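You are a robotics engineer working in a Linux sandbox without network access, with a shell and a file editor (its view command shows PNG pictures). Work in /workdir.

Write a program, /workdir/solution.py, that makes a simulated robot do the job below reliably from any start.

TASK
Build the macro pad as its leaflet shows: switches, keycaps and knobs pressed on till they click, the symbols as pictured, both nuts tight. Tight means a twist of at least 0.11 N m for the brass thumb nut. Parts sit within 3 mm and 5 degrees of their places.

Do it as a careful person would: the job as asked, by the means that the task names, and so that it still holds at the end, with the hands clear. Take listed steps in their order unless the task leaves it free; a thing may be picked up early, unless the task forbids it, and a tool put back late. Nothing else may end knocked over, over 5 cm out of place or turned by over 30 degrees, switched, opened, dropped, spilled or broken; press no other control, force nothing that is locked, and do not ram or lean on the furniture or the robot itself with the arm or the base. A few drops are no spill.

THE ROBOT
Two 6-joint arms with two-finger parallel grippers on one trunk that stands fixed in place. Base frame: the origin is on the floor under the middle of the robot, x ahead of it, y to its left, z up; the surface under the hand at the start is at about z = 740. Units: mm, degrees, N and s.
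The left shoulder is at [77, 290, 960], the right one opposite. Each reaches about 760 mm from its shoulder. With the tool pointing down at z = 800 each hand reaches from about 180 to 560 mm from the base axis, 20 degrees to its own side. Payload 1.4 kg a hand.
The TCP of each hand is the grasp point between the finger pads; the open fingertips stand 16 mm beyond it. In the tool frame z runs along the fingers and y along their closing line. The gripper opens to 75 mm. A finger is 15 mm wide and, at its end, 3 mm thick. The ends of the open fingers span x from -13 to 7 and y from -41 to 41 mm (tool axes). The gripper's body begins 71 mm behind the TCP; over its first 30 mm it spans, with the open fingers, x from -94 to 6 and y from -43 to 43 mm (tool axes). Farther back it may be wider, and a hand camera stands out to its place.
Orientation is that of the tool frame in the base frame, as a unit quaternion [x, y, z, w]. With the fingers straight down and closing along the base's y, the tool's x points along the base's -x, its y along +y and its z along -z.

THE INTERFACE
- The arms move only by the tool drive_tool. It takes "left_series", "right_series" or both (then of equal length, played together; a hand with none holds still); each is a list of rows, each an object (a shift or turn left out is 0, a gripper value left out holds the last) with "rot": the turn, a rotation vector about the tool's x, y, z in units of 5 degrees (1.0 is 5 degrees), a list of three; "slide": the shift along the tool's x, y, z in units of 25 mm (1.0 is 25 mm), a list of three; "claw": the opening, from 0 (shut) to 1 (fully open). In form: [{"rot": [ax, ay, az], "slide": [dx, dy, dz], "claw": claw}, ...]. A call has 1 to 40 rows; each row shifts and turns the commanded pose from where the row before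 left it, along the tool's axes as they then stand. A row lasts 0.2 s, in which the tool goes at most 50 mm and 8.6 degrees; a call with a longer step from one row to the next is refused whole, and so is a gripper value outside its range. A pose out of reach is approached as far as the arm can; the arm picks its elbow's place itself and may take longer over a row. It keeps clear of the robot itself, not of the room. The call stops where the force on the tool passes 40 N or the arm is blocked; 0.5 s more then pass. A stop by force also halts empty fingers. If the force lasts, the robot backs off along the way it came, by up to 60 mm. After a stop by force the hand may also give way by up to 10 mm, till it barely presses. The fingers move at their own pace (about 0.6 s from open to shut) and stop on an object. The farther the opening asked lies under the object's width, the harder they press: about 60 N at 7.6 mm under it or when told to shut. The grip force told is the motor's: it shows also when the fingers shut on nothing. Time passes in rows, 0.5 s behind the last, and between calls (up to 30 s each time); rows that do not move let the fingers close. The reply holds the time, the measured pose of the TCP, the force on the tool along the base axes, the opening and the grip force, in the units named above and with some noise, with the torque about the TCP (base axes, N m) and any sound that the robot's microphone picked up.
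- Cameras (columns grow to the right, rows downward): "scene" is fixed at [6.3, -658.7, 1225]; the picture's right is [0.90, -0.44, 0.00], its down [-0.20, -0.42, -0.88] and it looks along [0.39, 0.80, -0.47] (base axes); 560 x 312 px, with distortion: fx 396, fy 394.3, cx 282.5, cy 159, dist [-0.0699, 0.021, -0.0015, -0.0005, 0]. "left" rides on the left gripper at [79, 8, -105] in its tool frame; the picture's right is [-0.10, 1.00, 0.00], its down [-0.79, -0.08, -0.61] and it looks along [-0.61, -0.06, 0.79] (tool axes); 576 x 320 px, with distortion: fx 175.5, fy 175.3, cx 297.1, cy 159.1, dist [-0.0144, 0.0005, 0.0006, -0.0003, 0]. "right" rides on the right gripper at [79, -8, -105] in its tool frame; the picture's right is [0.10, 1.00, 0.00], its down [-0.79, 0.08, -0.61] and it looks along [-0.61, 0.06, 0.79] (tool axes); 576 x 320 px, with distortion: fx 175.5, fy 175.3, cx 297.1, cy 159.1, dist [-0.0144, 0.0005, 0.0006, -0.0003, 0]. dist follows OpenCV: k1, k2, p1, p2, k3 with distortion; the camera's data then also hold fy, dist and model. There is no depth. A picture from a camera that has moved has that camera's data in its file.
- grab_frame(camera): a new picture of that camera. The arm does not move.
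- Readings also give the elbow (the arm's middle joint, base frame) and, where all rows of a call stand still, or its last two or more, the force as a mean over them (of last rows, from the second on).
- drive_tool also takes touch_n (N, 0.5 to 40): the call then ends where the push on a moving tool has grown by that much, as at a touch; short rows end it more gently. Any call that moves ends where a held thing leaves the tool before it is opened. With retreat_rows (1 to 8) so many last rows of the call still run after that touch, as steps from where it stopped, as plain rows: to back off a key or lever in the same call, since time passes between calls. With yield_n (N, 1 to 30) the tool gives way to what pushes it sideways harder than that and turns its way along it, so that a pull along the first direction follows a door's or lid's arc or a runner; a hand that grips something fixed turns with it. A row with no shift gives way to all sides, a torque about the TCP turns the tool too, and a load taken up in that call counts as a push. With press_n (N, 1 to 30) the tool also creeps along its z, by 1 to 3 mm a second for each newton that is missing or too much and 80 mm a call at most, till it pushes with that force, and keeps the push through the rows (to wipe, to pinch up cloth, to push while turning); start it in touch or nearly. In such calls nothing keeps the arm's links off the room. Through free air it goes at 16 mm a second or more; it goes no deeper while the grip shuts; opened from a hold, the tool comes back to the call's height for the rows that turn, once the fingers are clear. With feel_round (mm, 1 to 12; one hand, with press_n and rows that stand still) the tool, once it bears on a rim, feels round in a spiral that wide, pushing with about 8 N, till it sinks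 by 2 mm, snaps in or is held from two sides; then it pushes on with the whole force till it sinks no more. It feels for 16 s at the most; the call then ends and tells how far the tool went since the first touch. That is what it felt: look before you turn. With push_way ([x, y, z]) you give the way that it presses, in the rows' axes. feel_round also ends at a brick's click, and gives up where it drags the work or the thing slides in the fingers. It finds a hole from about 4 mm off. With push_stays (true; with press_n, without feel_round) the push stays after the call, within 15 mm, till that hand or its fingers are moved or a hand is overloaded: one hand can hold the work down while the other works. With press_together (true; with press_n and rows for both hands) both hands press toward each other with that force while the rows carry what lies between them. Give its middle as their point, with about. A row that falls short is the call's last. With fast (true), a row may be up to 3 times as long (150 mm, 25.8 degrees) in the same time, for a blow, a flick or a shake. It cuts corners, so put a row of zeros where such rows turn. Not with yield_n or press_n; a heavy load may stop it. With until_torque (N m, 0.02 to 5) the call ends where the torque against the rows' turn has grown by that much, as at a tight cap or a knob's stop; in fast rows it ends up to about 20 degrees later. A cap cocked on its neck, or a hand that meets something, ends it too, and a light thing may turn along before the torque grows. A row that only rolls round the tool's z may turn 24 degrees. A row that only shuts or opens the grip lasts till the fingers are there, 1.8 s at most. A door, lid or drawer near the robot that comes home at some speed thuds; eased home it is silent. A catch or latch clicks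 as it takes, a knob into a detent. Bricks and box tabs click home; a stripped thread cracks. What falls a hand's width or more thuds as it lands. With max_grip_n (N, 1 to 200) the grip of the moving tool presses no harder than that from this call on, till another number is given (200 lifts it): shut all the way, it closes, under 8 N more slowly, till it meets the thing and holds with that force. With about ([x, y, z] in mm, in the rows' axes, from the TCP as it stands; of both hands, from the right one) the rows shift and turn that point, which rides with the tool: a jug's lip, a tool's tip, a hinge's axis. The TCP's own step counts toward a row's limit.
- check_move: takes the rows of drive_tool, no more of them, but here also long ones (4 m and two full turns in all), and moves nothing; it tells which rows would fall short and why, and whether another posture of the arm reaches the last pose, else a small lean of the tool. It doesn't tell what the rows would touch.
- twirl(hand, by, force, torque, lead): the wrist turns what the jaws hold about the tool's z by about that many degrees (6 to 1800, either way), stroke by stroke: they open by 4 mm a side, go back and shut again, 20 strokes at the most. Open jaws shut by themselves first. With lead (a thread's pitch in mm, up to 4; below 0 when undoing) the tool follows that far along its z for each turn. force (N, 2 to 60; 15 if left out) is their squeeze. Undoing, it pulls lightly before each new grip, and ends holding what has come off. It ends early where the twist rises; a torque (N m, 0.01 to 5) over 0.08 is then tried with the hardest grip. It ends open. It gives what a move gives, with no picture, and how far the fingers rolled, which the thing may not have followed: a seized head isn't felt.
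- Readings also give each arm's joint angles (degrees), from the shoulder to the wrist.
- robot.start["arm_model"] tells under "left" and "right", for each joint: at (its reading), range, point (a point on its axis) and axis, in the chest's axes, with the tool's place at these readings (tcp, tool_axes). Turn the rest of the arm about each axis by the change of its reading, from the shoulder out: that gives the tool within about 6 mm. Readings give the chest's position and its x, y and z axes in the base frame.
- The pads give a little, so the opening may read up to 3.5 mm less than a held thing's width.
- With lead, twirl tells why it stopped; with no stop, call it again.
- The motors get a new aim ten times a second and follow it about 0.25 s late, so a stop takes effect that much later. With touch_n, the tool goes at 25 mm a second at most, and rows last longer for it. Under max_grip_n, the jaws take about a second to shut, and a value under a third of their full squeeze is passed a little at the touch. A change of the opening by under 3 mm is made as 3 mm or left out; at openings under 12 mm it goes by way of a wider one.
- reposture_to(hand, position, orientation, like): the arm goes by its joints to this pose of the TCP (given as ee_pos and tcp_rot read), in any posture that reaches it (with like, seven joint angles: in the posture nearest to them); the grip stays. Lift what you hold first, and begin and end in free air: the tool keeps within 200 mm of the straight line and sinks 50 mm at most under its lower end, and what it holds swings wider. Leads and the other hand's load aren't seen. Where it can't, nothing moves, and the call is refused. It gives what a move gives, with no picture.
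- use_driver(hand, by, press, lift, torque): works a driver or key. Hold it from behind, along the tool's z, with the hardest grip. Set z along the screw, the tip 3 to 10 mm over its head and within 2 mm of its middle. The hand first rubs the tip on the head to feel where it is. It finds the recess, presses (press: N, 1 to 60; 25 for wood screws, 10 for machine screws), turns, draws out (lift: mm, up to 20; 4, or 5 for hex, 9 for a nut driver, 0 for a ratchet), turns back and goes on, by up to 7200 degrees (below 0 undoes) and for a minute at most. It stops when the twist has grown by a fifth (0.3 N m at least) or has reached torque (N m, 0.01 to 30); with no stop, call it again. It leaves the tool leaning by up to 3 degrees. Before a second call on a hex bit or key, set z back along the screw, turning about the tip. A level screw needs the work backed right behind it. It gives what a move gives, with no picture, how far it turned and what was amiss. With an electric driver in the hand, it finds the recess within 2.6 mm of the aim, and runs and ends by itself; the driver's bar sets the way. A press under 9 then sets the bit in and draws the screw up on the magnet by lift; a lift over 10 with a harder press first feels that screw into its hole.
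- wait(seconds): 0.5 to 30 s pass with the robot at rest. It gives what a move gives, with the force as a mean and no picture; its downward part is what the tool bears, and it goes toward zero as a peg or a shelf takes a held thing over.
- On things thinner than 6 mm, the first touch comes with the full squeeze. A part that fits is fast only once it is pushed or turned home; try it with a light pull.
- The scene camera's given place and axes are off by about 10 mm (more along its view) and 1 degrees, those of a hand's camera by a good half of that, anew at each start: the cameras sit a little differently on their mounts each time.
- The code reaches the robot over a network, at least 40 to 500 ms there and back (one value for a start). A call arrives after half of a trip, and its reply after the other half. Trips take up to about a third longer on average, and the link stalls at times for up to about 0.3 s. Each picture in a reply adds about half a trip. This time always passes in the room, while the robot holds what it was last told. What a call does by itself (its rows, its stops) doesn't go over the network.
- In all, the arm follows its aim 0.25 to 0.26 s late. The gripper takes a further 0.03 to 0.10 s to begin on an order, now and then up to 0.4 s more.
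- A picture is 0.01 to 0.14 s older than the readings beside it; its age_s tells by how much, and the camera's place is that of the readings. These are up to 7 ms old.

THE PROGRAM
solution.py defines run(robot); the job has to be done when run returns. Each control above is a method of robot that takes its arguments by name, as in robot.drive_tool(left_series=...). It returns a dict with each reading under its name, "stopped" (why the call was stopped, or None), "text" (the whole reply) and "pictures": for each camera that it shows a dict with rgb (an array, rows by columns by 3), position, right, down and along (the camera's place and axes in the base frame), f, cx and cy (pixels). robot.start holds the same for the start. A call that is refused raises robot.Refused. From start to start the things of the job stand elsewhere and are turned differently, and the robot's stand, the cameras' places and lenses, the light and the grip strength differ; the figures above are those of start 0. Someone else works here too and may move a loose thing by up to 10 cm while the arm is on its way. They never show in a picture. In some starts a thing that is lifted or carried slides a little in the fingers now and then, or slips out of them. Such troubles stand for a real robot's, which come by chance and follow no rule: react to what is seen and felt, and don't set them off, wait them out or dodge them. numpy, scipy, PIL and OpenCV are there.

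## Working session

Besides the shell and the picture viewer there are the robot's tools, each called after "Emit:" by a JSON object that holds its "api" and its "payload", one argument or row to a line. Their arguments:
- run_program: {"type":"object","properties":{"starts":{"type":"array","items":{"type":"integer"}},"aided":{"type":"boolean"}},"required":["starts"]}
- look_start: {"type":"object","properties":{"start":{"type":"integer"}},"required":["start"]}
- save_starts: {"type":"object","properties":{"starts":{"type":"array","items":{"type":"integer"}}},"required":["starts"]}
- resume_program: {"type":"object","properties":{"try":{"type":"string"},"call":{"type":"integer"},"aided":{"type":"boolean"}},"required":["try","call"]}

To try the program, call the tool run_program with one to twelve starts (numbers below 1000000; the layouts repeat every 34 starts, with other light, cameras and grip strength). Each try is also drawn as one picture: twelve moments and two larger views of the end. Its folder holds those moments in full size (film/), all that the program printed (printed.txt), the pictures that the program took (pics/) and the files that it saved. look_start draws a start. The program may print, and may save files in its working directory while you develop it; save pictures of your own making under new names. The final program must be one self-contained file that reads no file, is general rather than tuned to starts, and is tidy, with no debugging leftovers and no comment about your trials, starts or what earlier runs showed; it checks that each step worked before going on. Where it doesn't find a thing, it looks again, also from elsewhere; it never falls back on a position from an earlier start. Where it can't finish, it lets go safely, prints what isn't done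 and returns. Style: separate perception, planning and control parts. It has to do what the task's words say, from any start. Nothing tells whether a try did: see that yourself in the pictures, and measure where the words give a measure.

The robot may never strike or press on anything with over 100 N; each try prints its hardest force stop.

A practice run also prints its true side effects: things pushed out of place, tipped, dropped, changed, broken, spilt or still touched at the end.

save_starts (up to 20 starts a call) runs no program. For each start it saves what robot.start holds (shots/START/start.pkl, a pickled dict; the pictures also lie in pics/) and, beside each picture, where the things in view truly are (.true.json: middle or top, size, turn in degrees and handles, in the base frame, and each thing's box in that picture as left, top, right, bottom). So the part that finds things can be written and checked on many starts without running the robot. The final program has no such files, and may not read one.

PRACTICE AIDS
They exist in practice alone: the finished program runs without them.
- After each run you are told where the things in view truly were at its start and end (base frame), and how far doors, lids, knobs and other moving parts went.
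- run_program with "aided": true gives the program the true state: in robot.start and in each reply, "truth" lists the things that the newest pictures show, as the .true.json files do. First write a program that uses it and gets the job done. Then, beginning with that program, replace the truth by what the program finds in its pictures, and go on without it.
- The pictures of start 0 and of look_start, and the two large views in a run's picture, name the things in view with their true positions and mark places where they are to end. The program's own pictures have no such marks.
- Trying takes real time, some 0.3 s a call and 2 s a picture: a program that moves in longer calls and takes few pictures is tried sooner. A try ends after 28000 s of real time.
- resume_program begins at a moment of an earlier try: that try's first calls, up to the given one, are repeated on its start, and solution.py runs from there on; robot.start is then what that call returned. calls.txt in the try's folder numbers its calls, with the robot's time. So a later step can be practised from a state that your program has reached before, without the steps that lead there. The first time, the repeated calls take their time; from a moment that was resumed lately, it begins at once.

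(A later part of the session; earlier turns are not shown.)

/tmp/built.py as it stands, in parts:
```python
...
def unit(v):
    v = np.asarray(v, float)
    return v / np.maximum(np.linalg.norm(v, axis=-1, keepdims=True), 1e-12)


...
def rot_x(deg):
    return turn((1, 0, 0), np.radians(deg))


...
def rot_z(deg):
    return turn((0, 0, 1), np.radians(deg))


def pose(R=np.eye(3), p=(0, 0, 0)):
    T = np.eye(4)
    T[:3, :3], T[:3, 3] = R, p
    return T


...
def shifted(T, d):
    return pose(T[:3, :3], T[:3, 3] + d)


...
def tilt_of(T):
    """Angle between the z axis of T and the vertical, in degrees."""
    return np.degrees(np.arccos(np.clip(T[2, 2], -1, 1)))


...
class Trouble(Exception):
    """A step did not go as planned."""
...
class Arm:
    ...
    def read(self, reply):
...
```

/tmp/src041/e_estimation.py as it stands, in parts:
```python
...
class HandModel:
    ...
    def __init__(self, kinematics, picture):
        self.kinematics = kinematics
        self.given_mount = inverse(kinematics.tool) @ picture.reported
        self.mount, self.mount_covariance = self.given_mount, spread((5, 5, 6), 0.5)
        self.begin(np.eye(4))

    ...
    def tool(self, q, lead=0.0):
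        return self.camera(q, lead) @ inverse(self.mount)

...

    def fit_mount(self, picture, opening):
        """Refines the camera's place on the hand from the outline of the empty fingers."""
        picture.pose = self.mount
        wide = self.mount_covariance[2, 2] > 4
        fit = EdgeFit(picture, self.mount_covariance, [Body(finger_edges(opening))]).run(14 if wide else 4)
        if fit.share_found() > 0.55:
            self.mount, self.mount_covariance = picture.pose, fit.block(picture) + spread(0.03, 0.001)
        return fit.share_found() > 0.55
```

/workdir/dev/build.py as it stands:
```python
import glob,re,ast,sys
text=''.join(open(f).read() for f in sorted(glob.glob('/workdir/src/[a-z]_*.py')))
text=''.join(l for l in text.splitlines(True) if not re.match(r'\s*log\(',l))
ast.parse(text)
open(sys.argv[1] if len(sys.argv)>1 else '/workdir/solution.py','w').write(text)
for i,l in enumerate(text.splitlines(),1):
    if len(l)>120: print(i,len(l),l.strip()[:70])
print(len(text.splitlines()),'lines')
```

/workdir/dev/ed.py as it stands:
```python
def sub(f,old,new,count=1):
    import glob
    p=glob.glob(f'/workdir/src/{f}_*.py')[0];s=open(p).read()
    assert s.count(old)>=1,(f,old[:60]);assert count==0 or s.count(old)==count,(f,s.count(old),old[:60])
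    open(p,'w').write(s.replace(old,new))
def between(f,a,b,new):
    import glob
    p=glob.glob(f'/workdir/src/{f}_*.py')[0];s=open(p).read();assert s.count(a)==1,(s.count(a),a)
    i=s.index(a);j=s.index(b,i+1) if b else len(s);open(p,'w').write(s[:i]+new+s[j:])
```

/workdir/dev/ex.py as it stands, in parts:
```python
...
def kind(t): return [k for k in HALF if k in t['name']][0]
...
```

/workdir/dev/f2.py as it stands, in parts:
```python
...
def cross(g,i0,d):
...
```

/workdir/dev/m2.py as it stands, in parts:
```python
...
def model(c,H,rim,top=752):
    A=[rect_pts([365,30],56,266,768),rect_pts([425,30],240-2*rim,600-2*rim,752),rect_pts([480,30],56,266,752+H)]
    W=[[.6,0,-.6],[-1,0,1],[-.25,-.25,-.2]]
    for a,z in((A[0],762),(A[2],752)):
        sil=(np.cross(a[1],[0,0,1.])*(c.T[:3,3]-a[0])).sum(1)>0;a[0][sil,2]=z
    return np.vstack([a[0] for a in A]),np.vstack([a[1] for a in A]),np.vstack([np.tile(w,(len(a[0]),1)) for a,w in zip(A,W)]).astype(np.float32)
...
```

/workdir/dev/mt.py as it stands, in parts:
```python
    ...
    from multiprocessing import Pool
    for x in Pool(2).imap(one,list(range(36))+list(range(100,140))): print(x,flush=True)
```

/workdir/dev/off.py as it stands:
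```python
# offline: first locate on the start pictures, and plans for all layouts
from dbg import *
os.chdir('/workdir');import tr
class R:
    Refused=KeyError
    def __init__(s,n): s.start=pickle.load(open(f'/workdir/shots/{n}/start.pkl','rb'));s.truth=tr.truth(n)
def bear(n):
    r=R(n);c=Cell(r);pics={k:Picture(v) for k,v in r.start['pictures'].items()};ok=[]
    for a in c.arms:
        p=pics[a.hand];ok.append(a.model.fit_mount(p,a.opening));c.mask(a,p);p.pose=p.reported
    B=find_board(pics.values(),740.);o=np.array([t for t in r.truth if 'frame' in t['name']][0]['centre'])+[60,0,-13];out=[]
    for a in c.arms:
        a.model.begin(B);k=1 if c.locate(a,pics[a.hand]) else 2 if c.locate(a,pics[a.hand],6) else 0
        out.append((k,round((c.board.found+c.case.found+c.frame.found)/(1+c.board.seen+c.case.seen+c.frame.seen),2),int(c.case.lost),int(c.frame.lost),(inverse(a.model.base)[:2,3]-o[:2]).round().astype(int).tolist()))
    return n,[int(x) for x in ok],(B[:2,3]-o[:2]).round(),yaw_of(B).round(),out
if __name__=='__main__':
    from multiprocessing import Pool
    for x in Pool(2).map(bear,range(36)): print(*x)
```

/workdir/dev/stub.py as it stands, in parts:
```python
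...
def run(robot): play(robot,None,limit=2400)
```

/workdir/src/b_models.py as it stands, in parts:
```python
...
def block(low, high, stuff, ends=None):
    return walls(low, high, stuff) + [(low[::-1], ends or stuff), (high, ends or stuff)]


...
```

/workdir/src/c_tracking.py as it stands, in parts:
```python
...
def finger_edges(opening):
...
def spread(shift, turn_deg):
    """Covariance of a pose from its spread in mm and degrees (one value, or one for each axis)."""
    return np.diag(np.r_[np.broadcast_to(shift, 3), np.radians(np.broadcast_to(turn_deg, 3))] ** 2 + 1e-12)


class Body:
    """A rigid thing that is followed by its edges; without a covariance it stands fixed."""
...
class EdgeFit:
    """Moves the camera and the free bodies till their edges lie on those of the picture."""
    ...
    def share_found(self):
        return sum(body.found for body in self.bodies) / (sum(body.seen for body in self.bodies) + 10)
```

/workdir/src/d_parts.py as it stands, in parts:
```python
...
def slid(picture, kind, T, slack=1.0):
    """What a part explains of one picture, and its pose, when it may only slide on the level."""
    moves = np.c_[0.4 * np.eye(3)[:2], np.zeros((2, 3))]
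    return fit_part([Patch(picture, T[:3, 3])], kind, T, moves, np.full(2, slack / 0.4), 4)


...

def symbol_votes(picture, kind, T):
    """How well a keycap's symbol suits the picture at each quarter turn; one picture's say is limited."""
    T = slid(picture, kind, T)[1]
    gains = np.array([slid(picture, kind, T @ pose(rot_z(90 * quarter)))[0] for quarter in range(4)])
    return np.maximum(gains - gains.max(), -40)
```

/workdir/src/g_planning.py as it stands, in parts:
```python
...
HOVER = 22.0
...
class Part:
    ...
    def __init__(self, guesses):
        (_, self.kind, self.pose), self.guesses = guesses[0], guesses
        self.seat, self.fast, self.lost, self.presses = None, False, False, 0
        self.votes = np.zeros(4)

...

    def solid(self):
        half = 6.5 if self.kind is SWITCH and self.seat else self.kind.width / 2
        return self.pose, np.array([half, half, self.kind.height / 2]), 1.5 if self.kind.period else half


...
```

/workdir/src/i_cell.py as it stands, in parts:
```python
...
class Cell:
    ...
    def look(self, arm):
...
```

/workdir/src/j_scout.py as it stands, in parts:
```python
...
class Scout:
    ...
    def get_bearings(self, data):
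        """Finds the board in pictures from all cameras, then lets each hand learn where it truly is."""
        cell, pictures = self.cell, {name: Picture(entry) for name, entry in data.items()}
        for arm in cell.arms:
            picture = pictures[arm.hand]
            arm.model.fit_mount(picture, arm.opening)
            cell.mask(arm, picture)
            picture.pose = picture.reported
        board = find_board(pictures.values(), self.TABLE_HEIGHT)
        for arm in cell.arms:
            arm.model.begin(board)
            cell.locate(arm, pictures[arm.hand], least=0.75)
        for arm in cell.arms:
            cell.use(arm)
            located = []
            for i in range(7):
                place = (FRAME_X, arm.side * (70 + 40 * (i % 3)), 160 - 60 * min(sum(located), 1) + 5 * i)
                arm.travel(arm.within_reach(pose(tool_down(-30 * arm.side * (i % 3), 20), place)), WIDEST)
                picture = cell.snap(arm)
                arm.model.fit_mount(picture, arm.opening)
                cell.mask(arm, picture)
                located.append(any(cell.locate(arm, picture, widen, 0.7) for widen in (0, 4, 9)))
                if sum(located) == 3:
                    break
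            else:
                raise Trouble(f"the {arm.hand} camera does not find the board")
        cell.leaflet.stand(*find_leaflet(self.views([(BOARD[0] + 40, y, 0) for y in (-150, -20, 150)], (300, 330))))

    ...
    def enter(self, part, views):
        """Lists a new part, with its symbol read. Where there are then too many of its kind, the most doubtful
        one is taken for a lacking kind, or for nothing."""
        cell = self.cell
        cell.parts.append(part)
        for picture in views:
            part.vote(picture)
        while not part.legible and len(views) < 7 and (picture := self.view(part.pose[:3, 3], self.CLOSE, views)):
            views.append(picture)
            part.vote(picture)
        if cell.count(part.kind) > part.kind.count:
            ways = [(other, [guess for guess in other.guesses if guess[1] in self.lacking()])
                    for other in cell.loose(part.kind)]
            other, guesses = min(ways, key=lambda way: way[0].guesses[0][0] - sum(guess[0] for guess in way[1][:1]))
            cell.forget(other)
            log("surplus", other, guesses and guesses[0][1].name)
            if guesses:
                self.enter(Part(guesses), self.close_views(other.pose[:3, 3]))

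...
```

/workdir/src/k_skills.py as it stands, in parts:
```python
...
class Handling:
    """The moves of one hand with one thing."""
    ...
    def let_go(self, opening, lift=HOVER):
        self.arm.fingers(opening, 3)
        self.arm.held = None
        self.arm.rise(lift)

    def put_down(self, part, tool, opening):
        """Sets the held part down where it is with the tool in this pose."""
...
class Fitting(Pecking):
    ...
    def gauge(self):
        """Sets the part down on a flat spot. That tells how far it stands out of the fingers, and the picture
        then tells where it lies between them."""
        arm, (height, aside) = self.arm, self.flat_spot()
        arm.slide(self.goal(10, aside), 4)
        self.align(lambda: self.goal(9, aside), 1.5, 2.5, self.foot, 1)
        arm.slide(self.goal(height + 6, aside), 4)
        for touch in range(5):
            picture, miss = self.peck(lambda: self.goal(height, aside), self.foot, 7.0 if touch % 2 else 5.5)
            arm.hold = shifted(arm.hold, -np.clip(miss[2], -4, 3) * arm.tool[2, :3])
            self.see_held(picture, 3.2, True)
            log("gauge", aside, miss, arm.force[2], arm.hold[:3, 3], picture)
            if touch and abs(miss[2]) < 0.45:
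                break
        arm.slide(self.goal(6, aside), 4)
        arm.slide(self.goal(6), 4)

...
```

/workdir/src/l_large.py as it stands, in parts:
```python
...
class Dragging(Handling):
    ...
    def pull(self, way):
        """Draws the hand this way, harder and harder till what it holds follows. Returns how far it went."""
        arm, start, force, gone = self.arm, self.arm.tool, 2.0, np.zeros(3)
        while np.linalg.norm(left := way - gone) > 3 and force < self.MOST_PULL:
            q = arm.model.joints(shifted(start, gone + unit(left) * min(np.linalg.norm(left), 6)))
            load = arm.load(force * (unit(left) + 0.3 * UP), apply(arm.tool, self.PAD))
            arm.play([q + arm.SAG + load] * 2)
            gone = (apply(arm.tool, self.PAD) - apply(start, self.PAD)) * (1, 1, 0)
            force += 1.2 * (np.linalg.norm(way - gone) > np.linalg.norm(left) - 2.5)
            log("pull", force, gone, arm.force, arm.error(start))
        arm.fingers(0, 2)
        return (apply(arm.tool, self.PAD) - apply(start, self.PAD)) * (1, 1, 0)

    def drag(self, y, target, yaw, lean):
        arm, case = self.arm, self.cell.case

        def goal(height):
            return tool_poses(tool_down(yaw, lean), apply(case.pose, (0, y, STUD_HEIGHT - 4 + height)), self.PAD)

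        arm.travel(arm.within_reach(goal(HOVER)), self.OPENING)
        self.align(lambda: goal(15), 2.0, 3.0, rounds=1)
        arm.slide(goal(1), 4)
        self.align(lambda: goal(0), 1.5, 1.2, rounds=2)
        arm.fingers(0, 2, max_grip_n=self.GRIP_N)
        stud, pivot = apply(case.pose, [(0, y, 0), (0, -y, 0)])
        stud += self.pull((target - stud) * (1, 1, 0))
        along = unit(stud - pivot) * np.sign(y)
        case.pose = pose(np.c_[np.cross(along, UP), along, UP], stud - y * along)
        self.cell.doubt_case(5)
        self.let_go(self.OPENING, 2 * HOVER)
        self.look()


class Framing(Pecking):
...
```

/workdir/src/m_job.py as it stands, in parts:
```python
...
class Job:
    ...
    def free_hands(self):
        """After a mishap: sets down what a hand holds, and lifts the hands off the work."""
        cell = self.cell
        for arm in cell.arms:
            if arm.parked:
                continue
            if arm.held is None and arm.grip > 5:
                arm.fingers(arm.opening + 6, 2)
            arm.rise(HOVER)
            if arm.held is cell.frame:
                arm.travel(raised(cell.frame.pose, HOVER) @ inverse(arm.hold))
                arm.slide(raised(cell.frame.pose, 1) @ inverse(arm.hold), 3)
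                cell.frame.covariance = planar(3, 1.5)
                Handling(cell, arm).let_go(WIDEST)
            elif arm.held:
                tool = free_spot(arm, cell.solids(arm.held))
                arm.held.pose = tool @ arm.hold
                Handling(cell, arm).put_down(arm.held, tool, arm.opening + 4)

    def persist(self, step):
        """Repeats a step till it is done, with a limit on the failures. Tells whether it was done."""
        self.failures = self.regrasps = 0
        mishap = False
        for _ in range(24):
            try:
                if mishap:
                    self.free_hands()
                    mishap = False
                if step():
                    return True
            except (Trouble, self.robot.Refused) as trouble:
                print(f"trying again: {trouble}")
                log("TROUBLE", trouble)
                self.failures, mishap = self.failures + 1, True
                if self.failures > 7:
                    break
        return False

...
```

```bash
cd /workdir/dev; cat > e3.py <<'E'
from ed import *
between('e','    def fit_mount(self','@@END@@','') if 0 else None
s=open('/workdir/src/e_estimation.py').read()
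s=s[:s.index('    def fit_mount(self')]+'''    def fit_mount(self, picture, opening):
        """Refines the camera's place on the hand from the outline of the empty fingers, or finds it afresh."""
        def match(mount, covariance, reach):
            picture.pose = mount
            fit = EdgeFit(picture, covariance, [Body(finger_edges(opening))]).run(reach)
            return fit.share_found(), picture.pose, fit.block(picture) + spread(0.03, 0.001)

        sight = -unit(self.given_mount[:3, 3])
        starts = [shifted(self.given_mount, np.array([0, y, 0]) + across * np.cross((0, 1, 0), sight) + along * sight)
                  for y in (-12, 0, 12) for across in (-12, 0, 12) for along in (-24, -8, 8, 24)]
        fresh = max((match(start, spread(6, 0.5), 12) for start in starts), key=lambda found: found[0])
        known = match(self.mount, self.mount_covariance, 4)
        keep = self.mount_fits and known[0] > fresh[0] - 0.1
        share, mount, covariance = known if keep else fresh
        log("mount", share, keep, mount[:3, 3])
        if share > 0.6:
            self.mount, self.mount_covariance, self.mount_fits = mount, covariance, 1 + self.mount_fits * keep
'''
open('/workdir/src/e_estimation.py','w').write(s)
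sub('e','''self.mount, self.mount_covariance = self.given_mount, spread((5, 5, 6), 0.5)''','''self.mount, self.mount_covariance, self.mount_fits = self.given_mount, spread(6, 0.5), 0''')
sub('j','''                if sum(located) == 3:
                    break
            else:
                raise Trouble(f"the {arm.hand} camera does not find the board")''','''                if sum(located) >= 3 and arm.model.mount_fits >= 3:
                    break
            else:
                raise Trouble(f"the {arm.hand} camera does not find the board or its own fingers")''')
# pull
sub('l','''        while np.linalg.norm(left := way - gone) > 3 and force < self.MOST_PULL:''','''        while (left := way - gone) @ unit(way) > 3 and force < self.MOST_PULL:''')
sub('l','''        self.let_go(self.OPENING, 2 * HOVER)
        self.look()
''','''        self.let_go(self.OPENING, 2 * HOVER)
        case.lost = True
        self.look()
''')
# votes
s=open('/workdir/src/d_parts.py').read()
s=s[:s.index('def symbol_votes')]+'''def lookalikes(kind, T):
    """A pose and those easily taken for it: a keycap's at each quarter turn, a round part's end for end."""
    if kind.family == "keycap" and tilt_of(T) < 10:
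        return [T @ pose(rot_z(90 * quarter)) for quarter in range(4)]
    if not kind.period:
        return [T, shifted(T @ pose(rot_x(180)), T[:3, 2] * (4, 4, 0) * (kind is NUT))]
    return [T]


def picture_votes(picture, kind, T):
    """How well each of the lookalikes suits the picture; one picture's say is limited."""
    gains = np.array([slid(picture, kind, U)[0] for U in lookalikes(kind, slid(picture, kind, T)[1])])
    return np.maximum(gains - gains.max(), -40)
'''
open('/workdir/src/d_parts.py','w').write(s)
between('g','        self.votes = np.zeros(4)','    def solid(self):','''        self.votes = np.zeros(len(lookalikes(self.kind, self.pose)))

    @property
    def upright(self):
        return tilt_of(self.pose) < 10

    def vote(self, picture):
        """Weighs in one more picture which way the part faces. Tells whether that turned it."""
        ways = lookalikes(self.kind, self.pose)
        if len(ways) == 1 or len(ways) != len(self.votes):
            return False
        self.votes += picture_votes(picture, self.kind, self.pose)
        best = self.votes.argmax()
        self.pose, self.votes = ways[best], np.roll(self.votes, -best)
        return best != 0

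    @property
    def legible(self):
        return (self.votes[0] - self.votes[1:] > 45).all()

''')
sub('j','Lists a new part, with its symbol read.','Lists a new part, once it is clear which way it faces.')
# gauge
sub('k','''            arm.hold = shifted(arm.hold, -np.clip(miss[2], -4, 3) * arm.tool[2, :3])
''','''            sight = unit((arm.model.mount[:3, 3] - arm.hold[:3, 3]) * (1, 0, 1)) @ arm.tool[:3, :3].T
            shift = np.clip(-miss[2] * sight / max(sight[2], 0.2), -3, (3, 3, 4))
            arm.hold = shifted(arm.hold, shift @ arm.tool[:3, :3])
''')
sub('m','''                arm.held.pose = tool @ arm.hold
                Handling(cell, arm).put_down(arm.held, tool, arm.opening + 4)
''','''                part, part.pose = arm.held, tool @ arm.hold
                Handling(cell, arm).put_down(part, tool, arm.opening + 4)
                part.lost = True
''')
sub('m','for _ in range(24):','for _ in range(36):')
sub('m','self.failures > 7','self.failures > 11')
sub('m','except (Trouble, self.robot.Refused) as trouble:','except (Trouble, self.robot.Refused, np.linalg.LinAlgError) as trouble:')
E
python e3.py; grep -n "Lists a new" -A2 ../src/j_scout.py; sed -n 135,392p ../src/g_planning.py
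```

```text
98:        """Lists a new part, once it is clear which way it faces. Where there are then too many of its kind, the most doubtful
99-        one is taken for a lacking kind, or for nothing."""
100-        cell = self.cell
    return np.where(margin > 1, (np.maximum(ease - margin, 0) / 5) ** 2, np.inf) + arm.crowding(tools)


def lean_cost(leans):
    """The more the hand leans, the flatter the camera looks at the work."""
    return np.where(leans > 0, leans / 14 + (np.maximum(leans - 28, 0) / 8) ** 2, -leans / 9)


def tool_poses(R, middles, offset):
    """Tool poses of orientations R that have a part's middle at this offset; stacks are broadcast."""
    places = middles - (R @ np.asarray(offset, float)[..., None])[..., 0]
    T = np.zeros(places.shape[:-1] + (4, 4))
    T[..., :3, :3], T[..., :3, 3], T[..., 3, 3] = R, places, 1
    return T


def pad_point(lean):
    """Where a part's middle should lie between the finger pads: near the lowest corner of a leaning hand."""
    return np.stack(np.broadcast_arrays(1.5 + 2.5 * np.clip(np.divide(lean, 20), -1.4, 1), 0.0, 13.0), -1)


def square_yaws(kind, R):
    """The yaws of the tool at which the fingers close squarely on the part's sides."""
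    if not kind.period and abs(R[2, 2]) > 0.97:
        return YAWS
    normals = R.T[:2] if kind.period else [unit(np.cross(UP, R[:, 2]))]
    return np.array([wrap(np.degrees(np.arctan2(-n[0], n[1])) + half) for n in normals if abs(n[2]) < 0.5
                     for half in (0, 180)])


def squared(kind, R):
    """The part's orientation in the tool frame once the fingers have pressed its sides flat."""
    normal = max(R.T[:2], key=lambda n: abs(n[1])) if kind.period else unit(np.eye(3)[1] - R[1, 2] * R[:, 2])
    return exp_rot(np.cross(normal * np.sign(normal[1]), (0, 1, 0))) @ R


def free_spots(solids):
    """Places on the mat, off the case's way, where a part may be put down, and a cost for the cramped ones."""
    spots = np.array([(x, y, 8) for x in np.arange(-96, 97, 24.0) for y in np.arange(-275, 276, 25.0)])
    spots = spots[~inside(spots, (90, 160), (CASE_X, 0))]
    room = np.min([distance(spots, solid) for solid in solids[1:]], axis=0)
    return spots[room > 21], 0.1 * np.maximum(45 - room[room > 21], 0)


def free_spot(arm, solids):
    """A pose of the tool, as it leans now, in which it sets the held part down on a free place."""
    spots, cramped = free_spots(solids)
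    axes = np.array([rot_z(yaw) @ arm.tool[:3, :3] for yaw in YAWS])
    tools = tool_poses(axes, spots[:, None], arm.hold[:3, 3])
    costs = reach_cost(arm, tools) + cramped[:, None] + np.linalg.norm(spots - arm.tool[:3, 3], axis=1)[:, None] / 200
    tools, costs = tools.reshape(-1, 4, 4), costs.ravel()
    best = np.argsort(costs)[:60]
    return tools[best[(costs[best] + np.minimum(room_cost(clearance(tools[best], 28, solids[1:])), 50)).argmin()]]


class Grip:
    """One way to take a part: the arm, the tool's pose and the part's pose in the tool frame."""

    def __init__(self, arm, part, tool, yaw, lean, opening, square, cost):
        self.arm, self.tool, self.yaw, self.lean = arm, tool, yaw, lean
        self.opening, self.square, self.cost = opening, square, cost
        self.hold = inverse(tool) @ part.pose
        if square:
            self.hold[:3, :3] = squared(part.kind, self.hold[:3, :3])


class Planner:
    """Chooses the next pick of a part, and either its seat or a free spot on the mat to take it to.
    After failures, `whim` adds chance to the costs, so that other ways get their turn."""
    SHIFTS = [((0, 0, 0), 0.0), ((0, 0, 1.4), 0.7), ((-2.5, 0, 0.5), 2.0), ((2.5, 0, 0.5), 2.0),
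              ((2.5, 0, 3.5), 9.0)]
    GAPS = [(5.0, 0.0), (3.0, 1.5), (1.8, 4.0)]

    def __init__(self, arms, solids, part, seat, whim):
        self.arms, self.solids, self.part, self.kind, self.seat = arms, solids, part, part.kind, seat
        self.whim = whim
        self.grips = list(self._grips(1.0, YAWS)) or list(self._grips(0.3, np.arange(-180, 180, 5.0)))
        self.entries = [self._entry_costs(arm) for arm in arms]

    def _grips(self, care, yaws):
        R, middle = self.part.pose[:3, :3], self.part.pose[:3, 3]
        true_yaws = square_yaws(self.kind, R)
        others = [yaw for yaw in yaws if np.abs(wrap(true_yaws - yaw)).min(initial=90) > 10]
        if abs(R[2, 2]) < 0.97:
            others += list(wrap(true_yaws + 90))
        for i, yaw in enumerate(np.r_[true_yaws, others]):
            square = i < len(true_yaws)
            skew = abs(wrap(true_yaws - yaw, 90)).min(initial=20)
            leans = LEANS if square else LEANS[2:]
            width = np.ptp(self.kind.points @ (R.T @ tool_down(yaw)[:, 1]))
            axes = np.array([tool_down(yaw, lean) for lean in leans])
            offsets = pad_point(leans * (R[2, 2] > 0.97 or not square))[:, None] + [shift for shift, _ in self.SHIFTS]
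            shallow = np.where(leans, 2.0, 1.2) * (self.kind is SWITCH and self.part.upright)
            tools = tool_poses(axes[:, None], middle + np.outer(shallow, UP)[:, None], offsets)
            flat = tools.reshape(-1, 4, 4)
            reach = [reach_cost(arm, tools) for arm in self.arms]
            if not np.isfinite(reach).any():
                continue
            shut = clearance(flat, width, self.solids, care)
            costs = np.array([room_cost(np.minimum(clearance(flat, width + 2 * gap, self.solids, care), shut)) + extra
                              for gap, extra in self.GAPS]).reshape(len(self.GAPS), *tools.shape[:2])
            costs += np.array([extra for _, extra in self.SHIFTS]) + skew / 6
            for arm, arm_cost in zip(self.arms, reach):
                for j, lean in enumerate(leans):
                    total = costs[:, j] + arm_cost[j]
                    gap, shift = np.unravel_index(total.argmin(), total.shape)
                    if np.isfinite(total.min()):
                        yield Grip(arm, self.part, tools[j, shift], yaw, lean, width + 2 * self.GAPS[gap][0], square,
                                   total.min() + self.whim())

    def _entry_costs(self, arm):
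        """The cost of fitting the part, for each yaw (from the case's) and lean of the tool."""
        entry = self.seat.at(self.seat.mouth)
        tools = tool_poses(self.seat.case.pose[:3, :3] @ DOWN, entry[:3, 3], pad_point(LEANS))
        cost = reach_cost(arm, tools, 12, 23) + lean_cost(LEANS)
        possible = np.isfinite(cost)
        tools[..., 2, 3] -= 3
        room = clearance(tools[possible], self.kind.width + 2, self.solids)
        cost[possible] += np.where(room > -2.5, np.maximum(2 - room, 0), np.inf)
        return cost + self.whim(cost.shape)

    def _fits(self, spin):
        """The yaws, as indices, at which a tool that is turned by `spin` from the part can fit it."""
        if not self.kind.period:
            return np.arange(len(YAWS))
        return np.flatnonzero(np.abs(wrap(YAWS - spin - self.seat.YAW, self.kind.period)) < 7.6)

    def _entry(self, arm, R, yaw, lean):
        """The least cost, and the yaw for it, of fitting an upright part of orientation R from this grip."""
        fits = self._fits(yaw - yaw_of(R))
        costs = self.entries[self.arms.index(arm)][fits, np.searchsorted(LEANS, lean)]
        return costs.min(), YAWS[fits[costs.argmin()]]

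    def direct(self):
        """The best way straight to the seat: (cost, grip, yaw of the tool there)."""
        ways = [(np.inf, None, None)]
        for grip in self.grips if self.part.upright else []:
            if grip.square:
                cost, yaw = self._entry(grip.arm, self.part.pose, grip.yaw, grip.lean)
                ways.append((grip.cost + cost, grip, yaw))
        return min(ways, key=lambda way: way[0])

    def _landing(self, R):
        """The tilt in which a part let go in this orientation comes to rest, and the risk that it does not."""
        tilt = tilt_of(R)
        rest = min(self.kind.rests, key=lambda rest: abs(rest - tilt) - 6 * (rest == 0))
        return rest, ((rest - tilt) / 11) ** 2 + 8 * (abs(rest - tilt) > 33)

    def _next_grips(self, R):
        """For a part at rest in orientation R: (arm's index, yaw, lean's index, cost of what is then left)."""
        tilt = tilt_of(R)
        for yaw in square_yaws(self.kind, R):
            for j, lean in enumerate(LEANS):
                for i, arm in enumerate(self.arms):
                    if tilt < 1:
                        left = self._entry(arm, R, yaw, lean)[0]
                    else:
                        turned = [tool_down(0, end) @ tool_down(yaw, lean).T @ R for end in LEANS[[0, -1]]]
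                        left = min(REGRASP_COST * (1.5 + 1.5 * np.ceil(rest / 110) + 3 * (rest > tilt - 20)) + risk
                                   for rest, risk in map(self._landing, turned))
                    if np.isfinite(left):
                        yield i, yaw, j, left

    def staged(self):
        """The best way to a spot on the mat that brings the part nearer to its seat: (cost, grip, tool's pose)."""
        spots, cramped = free_spots(self.solids)
        tools = tool_poses(DOWN, spots[:, None, None], pad_point(0))
        reach = np.array([reach_cost(arm, tools) for arm in self.arms])
        prospects, ways = {}, []
        for grip in self.grips:
            for j, lean in enumerate(LEANS):
                R = tool_down(0, lean) @ grip.hold[:3, :3]
                rest, risk = self._landing(R)
                if lean != grip.lean and (self.part.upright or not grip.square):
                    continue
                if tilt_of(R) % 180 > 0.1:
                    R = turn(unit(np.cross(UP, R[:, 2])), np.radians(rest - tilt_of(R))) @ R
                yaws = np.r_[square_yaws(self.kind, R)[:1], yaw_of(R) * bool(self.kind.period)]
                key = rest, *np.rint(wrap(yaws) / 15), *np.rint(R[:, 2])
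                if key not in prospects:
                    prospects[key] = np.full(reach.shape[1:3], np.inf)
                    for i, yaw, k, left in self._next_grips(R):
                        costs = np.roll(reach[i, :, :, k], -round(yaw / 15), axis=1) + left
                        prospects[key] = np.minimum(prospects[key], costs)
                costs = reach[self.arms.index(grip.arm), :, :, j] + prospects[key]
                costs = costs + cramped[:, None] + np.linalg.norm(spots - self.part.pose[:3, 3], axis=1)[:, None] / 300
                costs += grip.cost + risk + REGRASP_COST + abs(lean) / 40
                for best in np.argsort(costs, axis=None)[:6 + 400 // len(self.grips)]:
                    spot, yaw = np.unravel_index(best, costs.shape)
                    ways.append((costs[spot, yaw], grip, spots[spot], DOWN[yaw, j]))
        best = np.inf, None, None
        for cost, grip, spot, axes in sorted(ways, key=lambda way: way[0]):
            if cost >= best[0]:
                break
            tool = resting(self.kind, axes @ grip.hold[:3, :3], spot) @ inverse(grip.hold)
            tool[2, 3] += max(0, 1.2 - apply(tool, hand_points(0)[0])[:, 2].min())
            cost += room_cost(clearance(tool[None], grip.opening, self.solids[1:]) - 1)[0]
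            best = min(best, (cost, grip, tool), key=lambda way: way[0])
        return best


SIGHTS = [(rot_y(-23) @ UP, 0.0), (rot_y(-6) @ UP, 3.0)]   # lines from the camera clear of the fingers; their cost
LOOK_OPENING = 20.0


def best_view(arms, solids, point, distances, others, whim):
    """The arm and the tool's pose for a picture of the point, from another side than these pictures."""
    ways = []
    for arm, (rank, far), (sight, extra) in product(arms, enumerate(distances), SIGHTS):
        tools = tool_poses(DOWN[:, 2:].reshape(-1, 3, 3), point, arm.model.mount[:3, 3] + far * sight)
        rays = tools[:, :3, :3] @ sight
        cost = reach_cost(arm, tools, 0) + 2 * arm.crowding(tools) + whim(len(tools))
        cost += extra + 2 * rank + 3 * arm.parked + ((np.degrees(np.arccos(-rays[:, 2])) - 35) / 14) ** 2
        cost += tools[:, :2, 0] @ (np.clip(point[:2], -BOARD + 60, BOARD - 60) - point[:2]) / 60
        for other in others:
            cost += 8 * np.exp(-((rays - unit(point - other.eye)) ** 2).sum(1) / 0.5 ** 2)
        cost += 10 * behind(point - 3 * UP, point - far * rays, [solid[:2] for solid in solids])
        ways += [(value, arm, tool) for value, tool in zip(cost, tools) if np.isfinite(value)]
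    for _, arm, tool in sorted(ways, key=lambda way: way[0]):
        if arm.leaflet.room(tool) > 20 and clearance(tool[None], LOOK_OPENING, solids)[0] > 7:
            return arm, tool
    return None, None


def best_grasp(arms, solids, places, yaws, opening, offset, whim):
    """The cheapest way to have a point of the hand at each of these poses in turn: (cost, arm, yaw, lean)."""
    leans = LEANS[3:8]
    axes = np.array([[tool_down(yaw, lean) for lean in leans] for yaw in yaws])
    tools = np.array([T @ tool_poses(axes, np.zeros(3), offset) for T in places])
    room = room_cost(clearance(tools[0].reshape(-1, 4, 4), opening, solids)).reshape(axes.shape[:2])
    costs = np.array([reach_cost(arm, tools, 15, 23).sum(0) + room + lean_cost(leans) for arm in arms])
    costs += whim(costs.shape)
    arm, yaw, lean = np.unravel_index(costs.argmin(), costs.shape)
    return costs.min(), arms[arm], yaws[yaw], leans[lean]


def fingertip(lean):
    """The lowest point of the shut fingers."""
    return np.array([1.5 + 5.5 * np.sign(lean), 0, FINGER_TIP])


def nut_tool(middle, yaw, lean):
    """The tool's pose for turning a nut by its knurled rim."""
    return tool_poses(tool_down(yaw, lean), middle + 2 * UP, pad_point(lean) - 1.5 * UP)


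def best_stroke(arms, solids, middle):
    """The longest easy stroke round a nut: the arm, the tool's lean and its yaws, clockwise."""
    yaws, ways = np.arange(200, -201, -5.0), []
    for lean in LEANS[3:7]:
        tools = np.array([nut_tool(middle, yaw, lean) for yaw in yaws])
        free = clearance(tools, NUT.width + 9, solids) > 0
        for arm in arms:
            easy = np.r_[False, free & (arm.margin(tools) > 9) & (arm.crowding(tools) < 4), False]
            for first, last in np.flatnonzero(np.diff(easy)).reshape(-1, 2):
                spare = max(0, last - first - (25 if lean else 37)) // 2
                stroke = yaws[first + spare:last - spare]
                ways.append((np.ptp(stroke) - 2 * lean + spare, arm, lean, stroke))
```

```bash
cd /workdir/dev; python - <<'E'
from ed import *
sub('j','''        """Lists a new part, once it is clear which way it faces. Where there are then too many of its kind, the most doubtful
        one is taken for a lacking kind, or for nothing."""''','''        """Lists a new part and makes out which way it faces. Where there are then too many of its kind, the most
        doubtful one is taken for a lacking kind, or for nothing."""''')
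s=open('off.py').read()
s=s.replace("ok.append(a.model.fit_mount(p,a.opening))","a.model.fit_mount(p,a.opening);ok.append(a.model.mount_fits)").replace("range(36))","list(range(36))+list(range(100,140)))")
open('off.py','w').write(s)
E
export OMP_NUM_THREADS=1 OPENBLAS_NUM_THREADS=1; python off.py | awk '{print}' | cut -c1-130 | grep -vE "^[0-9]+ \[1, 1\] .* \[\(1, np.float64\(0\.[89].*\(1, np.float64\(0\.[89]"; python build.py /tmp/s.py; cat ../src/f_survey.py
```

```text
18 [1, 1] [-1. -8.] 2.0 [(1, np.float64(0.61), 0, 0, [-4, 19]), (1, np.float64(0.86), 0, 0, [0, -1])]
105 [1, 1] [ 1. -2.] -2.0 [(1, np.float64(0.63), 0, 0, [-17, 10]), (1, np.float64(0.89), 0, 0, [-4, -6])]
2966 lines


# =============================================================================
# Perception: what lies on the table
# =============================================================================
class TopView:
    """A grid over the table on which pictures are laid, to find spots that differ from all round them."""
    CELL = 2.5

    def __init__(self, ground):
        x, y = np.arange(-280, 360, self.CELL), np.arange(-500, 501, self.CELL)
        xy = np.stack(np.meshgrid(x, y, indexing="ij"), -1)
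        self.points = np.dstack([xy, ground(xy) + 7])
        self.on_board = (np.abs(xy) < BOARD).all(-1)
        self.by_board = ~self.on_board & (np.abs(xy) < BOARD + 70).all(-1)
        self.grain = np.where((np.abs(xy) < MAT - 8).all(-1)[..., None], (0.25, 0.1, 0.16), (0.45, 0.13, 0.22))
        self.weight, self.contrast, self.foreign = np.zeros((3, *xy.shape[:2]))

    def _visible(self, picture, uv, solids):
        own = picture.hidden.copy()
        for T, half in solids:
            for piece in pieces(T, half):
                if picture.local(piece)[:, 2].min() > 10:
                    picture.hide(piece)
        visible, picture.hidden = picture.shows(uv), own
        return visible

    def add(self, picture, solids):
        """Lays in one picture; what the known solids cover in it is left out."""
        uv, ray = picture.project(self.points), picture.eye - self.points
        far = np.linalg.norm(ray, axis=-1)
        valid = (picture.local(self.points)[..., 2] > 50) & (far < 480) & (ray[..., 2] > 0.42 * far)
        valid &= self._visible(picture, uv, solids)
        red, green, blue = np.moveaxis(np.log(picture.sample(np.clip(uv, -9, 999)) + 12), -1, 0)
        colours = np.dstack([(red + green + blue) / 3, red - green - 0.45 * (red - blue), red - blue])
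        usual = np.zeros(valid.shape, bool)
        for area in (self.on_board, self.by_board):
            if (valid & area).sum() > 200:
                odd = (colours - np.median(colours[valid & area], 0)) / (0.9, 0.13, 0.2)
                usual |= (np.linalg.norm(odd, axis=-1) < 1) & (self.on_board | (area is self.by_board))
        contrast, sides = np.full(valid.shape, 3.0), np.zeros(valid.shape)
        for way in np.array([(1, 0), (-1, 0), (0, 1), (0, -1)]):
            gap = np.max([np.where(np.roll(valid, k * way, (0, 1)), np.linalg.norm(
                (colours - np.roll(colours, k * way, (0, 1))) / self.grain, axis=-1), -1) for k in (9, 14)], 0)
            contrast, sides = np.minimum(contrast, np.where(gap < 0, 3, gap)), sides + (gap >= 0)
        weight = valid * (sides >= 3) * (300 / far) ** 2 * ray[..., 2] / far
        self.weight += weight
        self.contrast += weight * contrast
        self.foreign += weight * ~usual

    def spots(self, least=0.6):
        """The places that stand out, the clearest first; wide areas that are neither mat nor wood are left out."""
        def disc(radius):
            return cv2.getStructuringElement(cv2.MORPH_ELLIPSE, (2 * round(radius / self.CELL) + 1,) * 2)

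        foreign = ((self.foreign >= 0.5 * self.weight) & ~self.on_board).astype(np.uint8)
        foreign = cv2.erode(cv2.morphologyEx(foreign, cv2.MORPH_CLOSE, disc(5)), disc(28))
        score = cv2.GaussianBlur(self.contrast, (0, 0), 1.6) / (cv2.GaussianBlur(self.weight, (0, 0), 1.6) + 0.3)
        self.score = score * (1 - cv2.dilate(foreign & (self.weight > 0), disc(45)))
        peaks = (score == cv2.dilate(score, disc(9))) & (self.score > least)
        order = np.argsort(-score[peaks])
        return list(zip(score[peaks][order], self.points[peaks][order]))


def pieces(T, half, longest=45.0):
    """The corners of a box, cut into pieces short enough for the lens to keep their edges straight."""
    cuts = [np.linspace(-size, size, int(size / longest) + 2) for size in half]
    return [apply(T, corners((cuts[0][i], cuts[1][j], cuts[2][k]), (cuts[0][i + 1], cuts[1][j + 1], cuts[2][k + 1])))
            for i, j, k in np.ndindex(*[len(cut) - 1 for cut in cuts])]


def find_slab(pictures, level, evidence, template, middle, yaws, reach):
    """Finds a large flat thing. `evidence` turns a picture's colours at this level into numbers, and `template`
    tells what they should be at points in the thing's own frame. Returns the pose that suits them best."""
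    cell, size = 4.0, 85
    steps = np.arange(-size - round(reach / cell), size + round(reach / cell) + 1) * cell
    points = np.dstack([*np.meshgrid(middle[0] + steps, middle[1] + steps, indexing="ij"),
                        np.full((len(steps),) * 2, level)])
    total = np.zeros(points.shape[:2], np.float32)
    for picture in pictures:
        uv = picture.project(points)
        valid = picture.shows(uv) & (picture.local(points)[..., 2] > 50)
        if valid.any():
            total[valid] += evidence(picture, picture.sample(np.clip(uv, -9, 999))[valid])
    local = np.dstack(np.meshgrid(*[np.arange(-size, size + 1) * cell] * 2, indexing="ij"))
    scores = np.array([cv2.matchTemplate(total, template(local @ rot_z(yaw)[:2, :2]).astype(np.float32), cv2.TM_CCORR)
                       for yaw in yaws])
    best, i, j = np.unravel_index(scores.argmax(), scores.shape)
    return pose(rot_z(yaws[best]), points[i + size, j + size])


def inside(points, half, middle=(0, 0)):
    return (np.abs(points[..., :2] - middle) < half).all(-1)


def find_board(pictures, table_z):
    """The board's pose in the base frame, roughly: a cool mat on warm wood, with the orange frame on it."""
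    def warmth(picture, colours):
        value = np.log((colours[:, 0] + 6) / (colours[:, 2] + 6))
        return np.clip(value - np.quantile(value, 0.7), -0.45, 0.8) + 0.2

    def template(points):
        return (inside(points, BOARD + 36) - 2.0 * inside(points, MAT)) + 3 * inside(points, PLATE, (FRAME_X, 0))

    T = find_slab(pictures, table_z + 8 - TABLE_Z, warmth, template, (440, 0), np.arange(-20, 21, 2.0), 220)
    return raised(T, -8)


def find_frame(pictures, last):
    """The wooden frame's pose from its colour, near the last one."""
    def orange(picture, colours):
        return np.clip(shades(colours, mat_colour(picture))[:, 0], 0.3, 0.6) - 0.35

    def template(points):
        return 2.0 * inside(points, PLATE) - inside(points, PLATE + 14) - 2 * inside(points, WINDOW, (0, WINDOW_Y))

    yaws = yaw_of(last) + np.arange(-180, 180, 3.0)
    top = find_slab(pictures, last[2, 3] + FRAME_HEIGHT, orange, template, last[:2, 3], yaws, 160)
    return raised(top, -FRAME_HEIGHT)


def find_case(pictures, last):
    """The bare case's pose from its darkness, near the last one."""
    def dark(picture, colours):
        return np.clip(-shades(colours, mat_colour(picture))[:, 2], 0.1, 0.5) - 0.2

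    def template(points):
        return 2.0 * inside(points, PLATE) - inside(points, PLATE + 14)

    yaws = yaw_of(last) + np.arange(-60, 61, 2.0)
    return raised(find_slab(pictures, last[2, 3] - 6, dark, template, last[:2, 3], yaws, 120), 6)


def find_leaflet(pictures):
    """The leaflet's foot and yaw, from the edges where its pale paper meets the warm wood."""
    width = LEAFLET[0]
    border = np.array([(0, y, 0, 0, 0, -1) for y in np.linspace(10 - width, width - 10, 24)]
                      + [(0, side * width, z, 0, side, 0) for side in (-1, 1) for z in np.linspace(10, 90, 9)])
    grid = np.array(np.meshgrid(range(-9, 10), range(-9, 10), np.arange(-5, 6) * 0.35)).reshape(3, -1).T
    best = np.array([BOARD[0] + 110, 0, 0])
    for step in (9, 2):
        trials = best + step * grid
        axes = Rotation.from_euler("ZY", np.c_[trials[:, 2], 0 * trials[:, 2] + LEAFLET_LEAN], degrees=True).as_matrix()
        feet = np.c_[trials[:, :2], 0 * trials[:, 2] + TABLE_Z][:, None]
        inner, outer = ((border[:, :3] + side * (1 + step) * border[:, 3:]) @ axes.transpose(0, 2, 1) + feet
                        for side in (-1, 1))
        score = np.zeros(len(trials))
        for picture in pictures:
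            warmth = cv2.GaussianBlur(np.log((picture.rgb[..., 0] + 6) / (picture.rgb[..., 2] + 6)), (0, 0), 1)
            a, b = picture.project(inner), picture.project(outer)
            change = picture.sample(np.clip(b, -9, 999), warmth) - picture.sample(np.clip(a, -9, 999), warmth)
            score += (np.clip(change, -0.1, 0.3) * picture.shows(a) * picture.shows(b)).sum(1)
        best = trials[score.argmax()]
    return best[:2], best[2]
```

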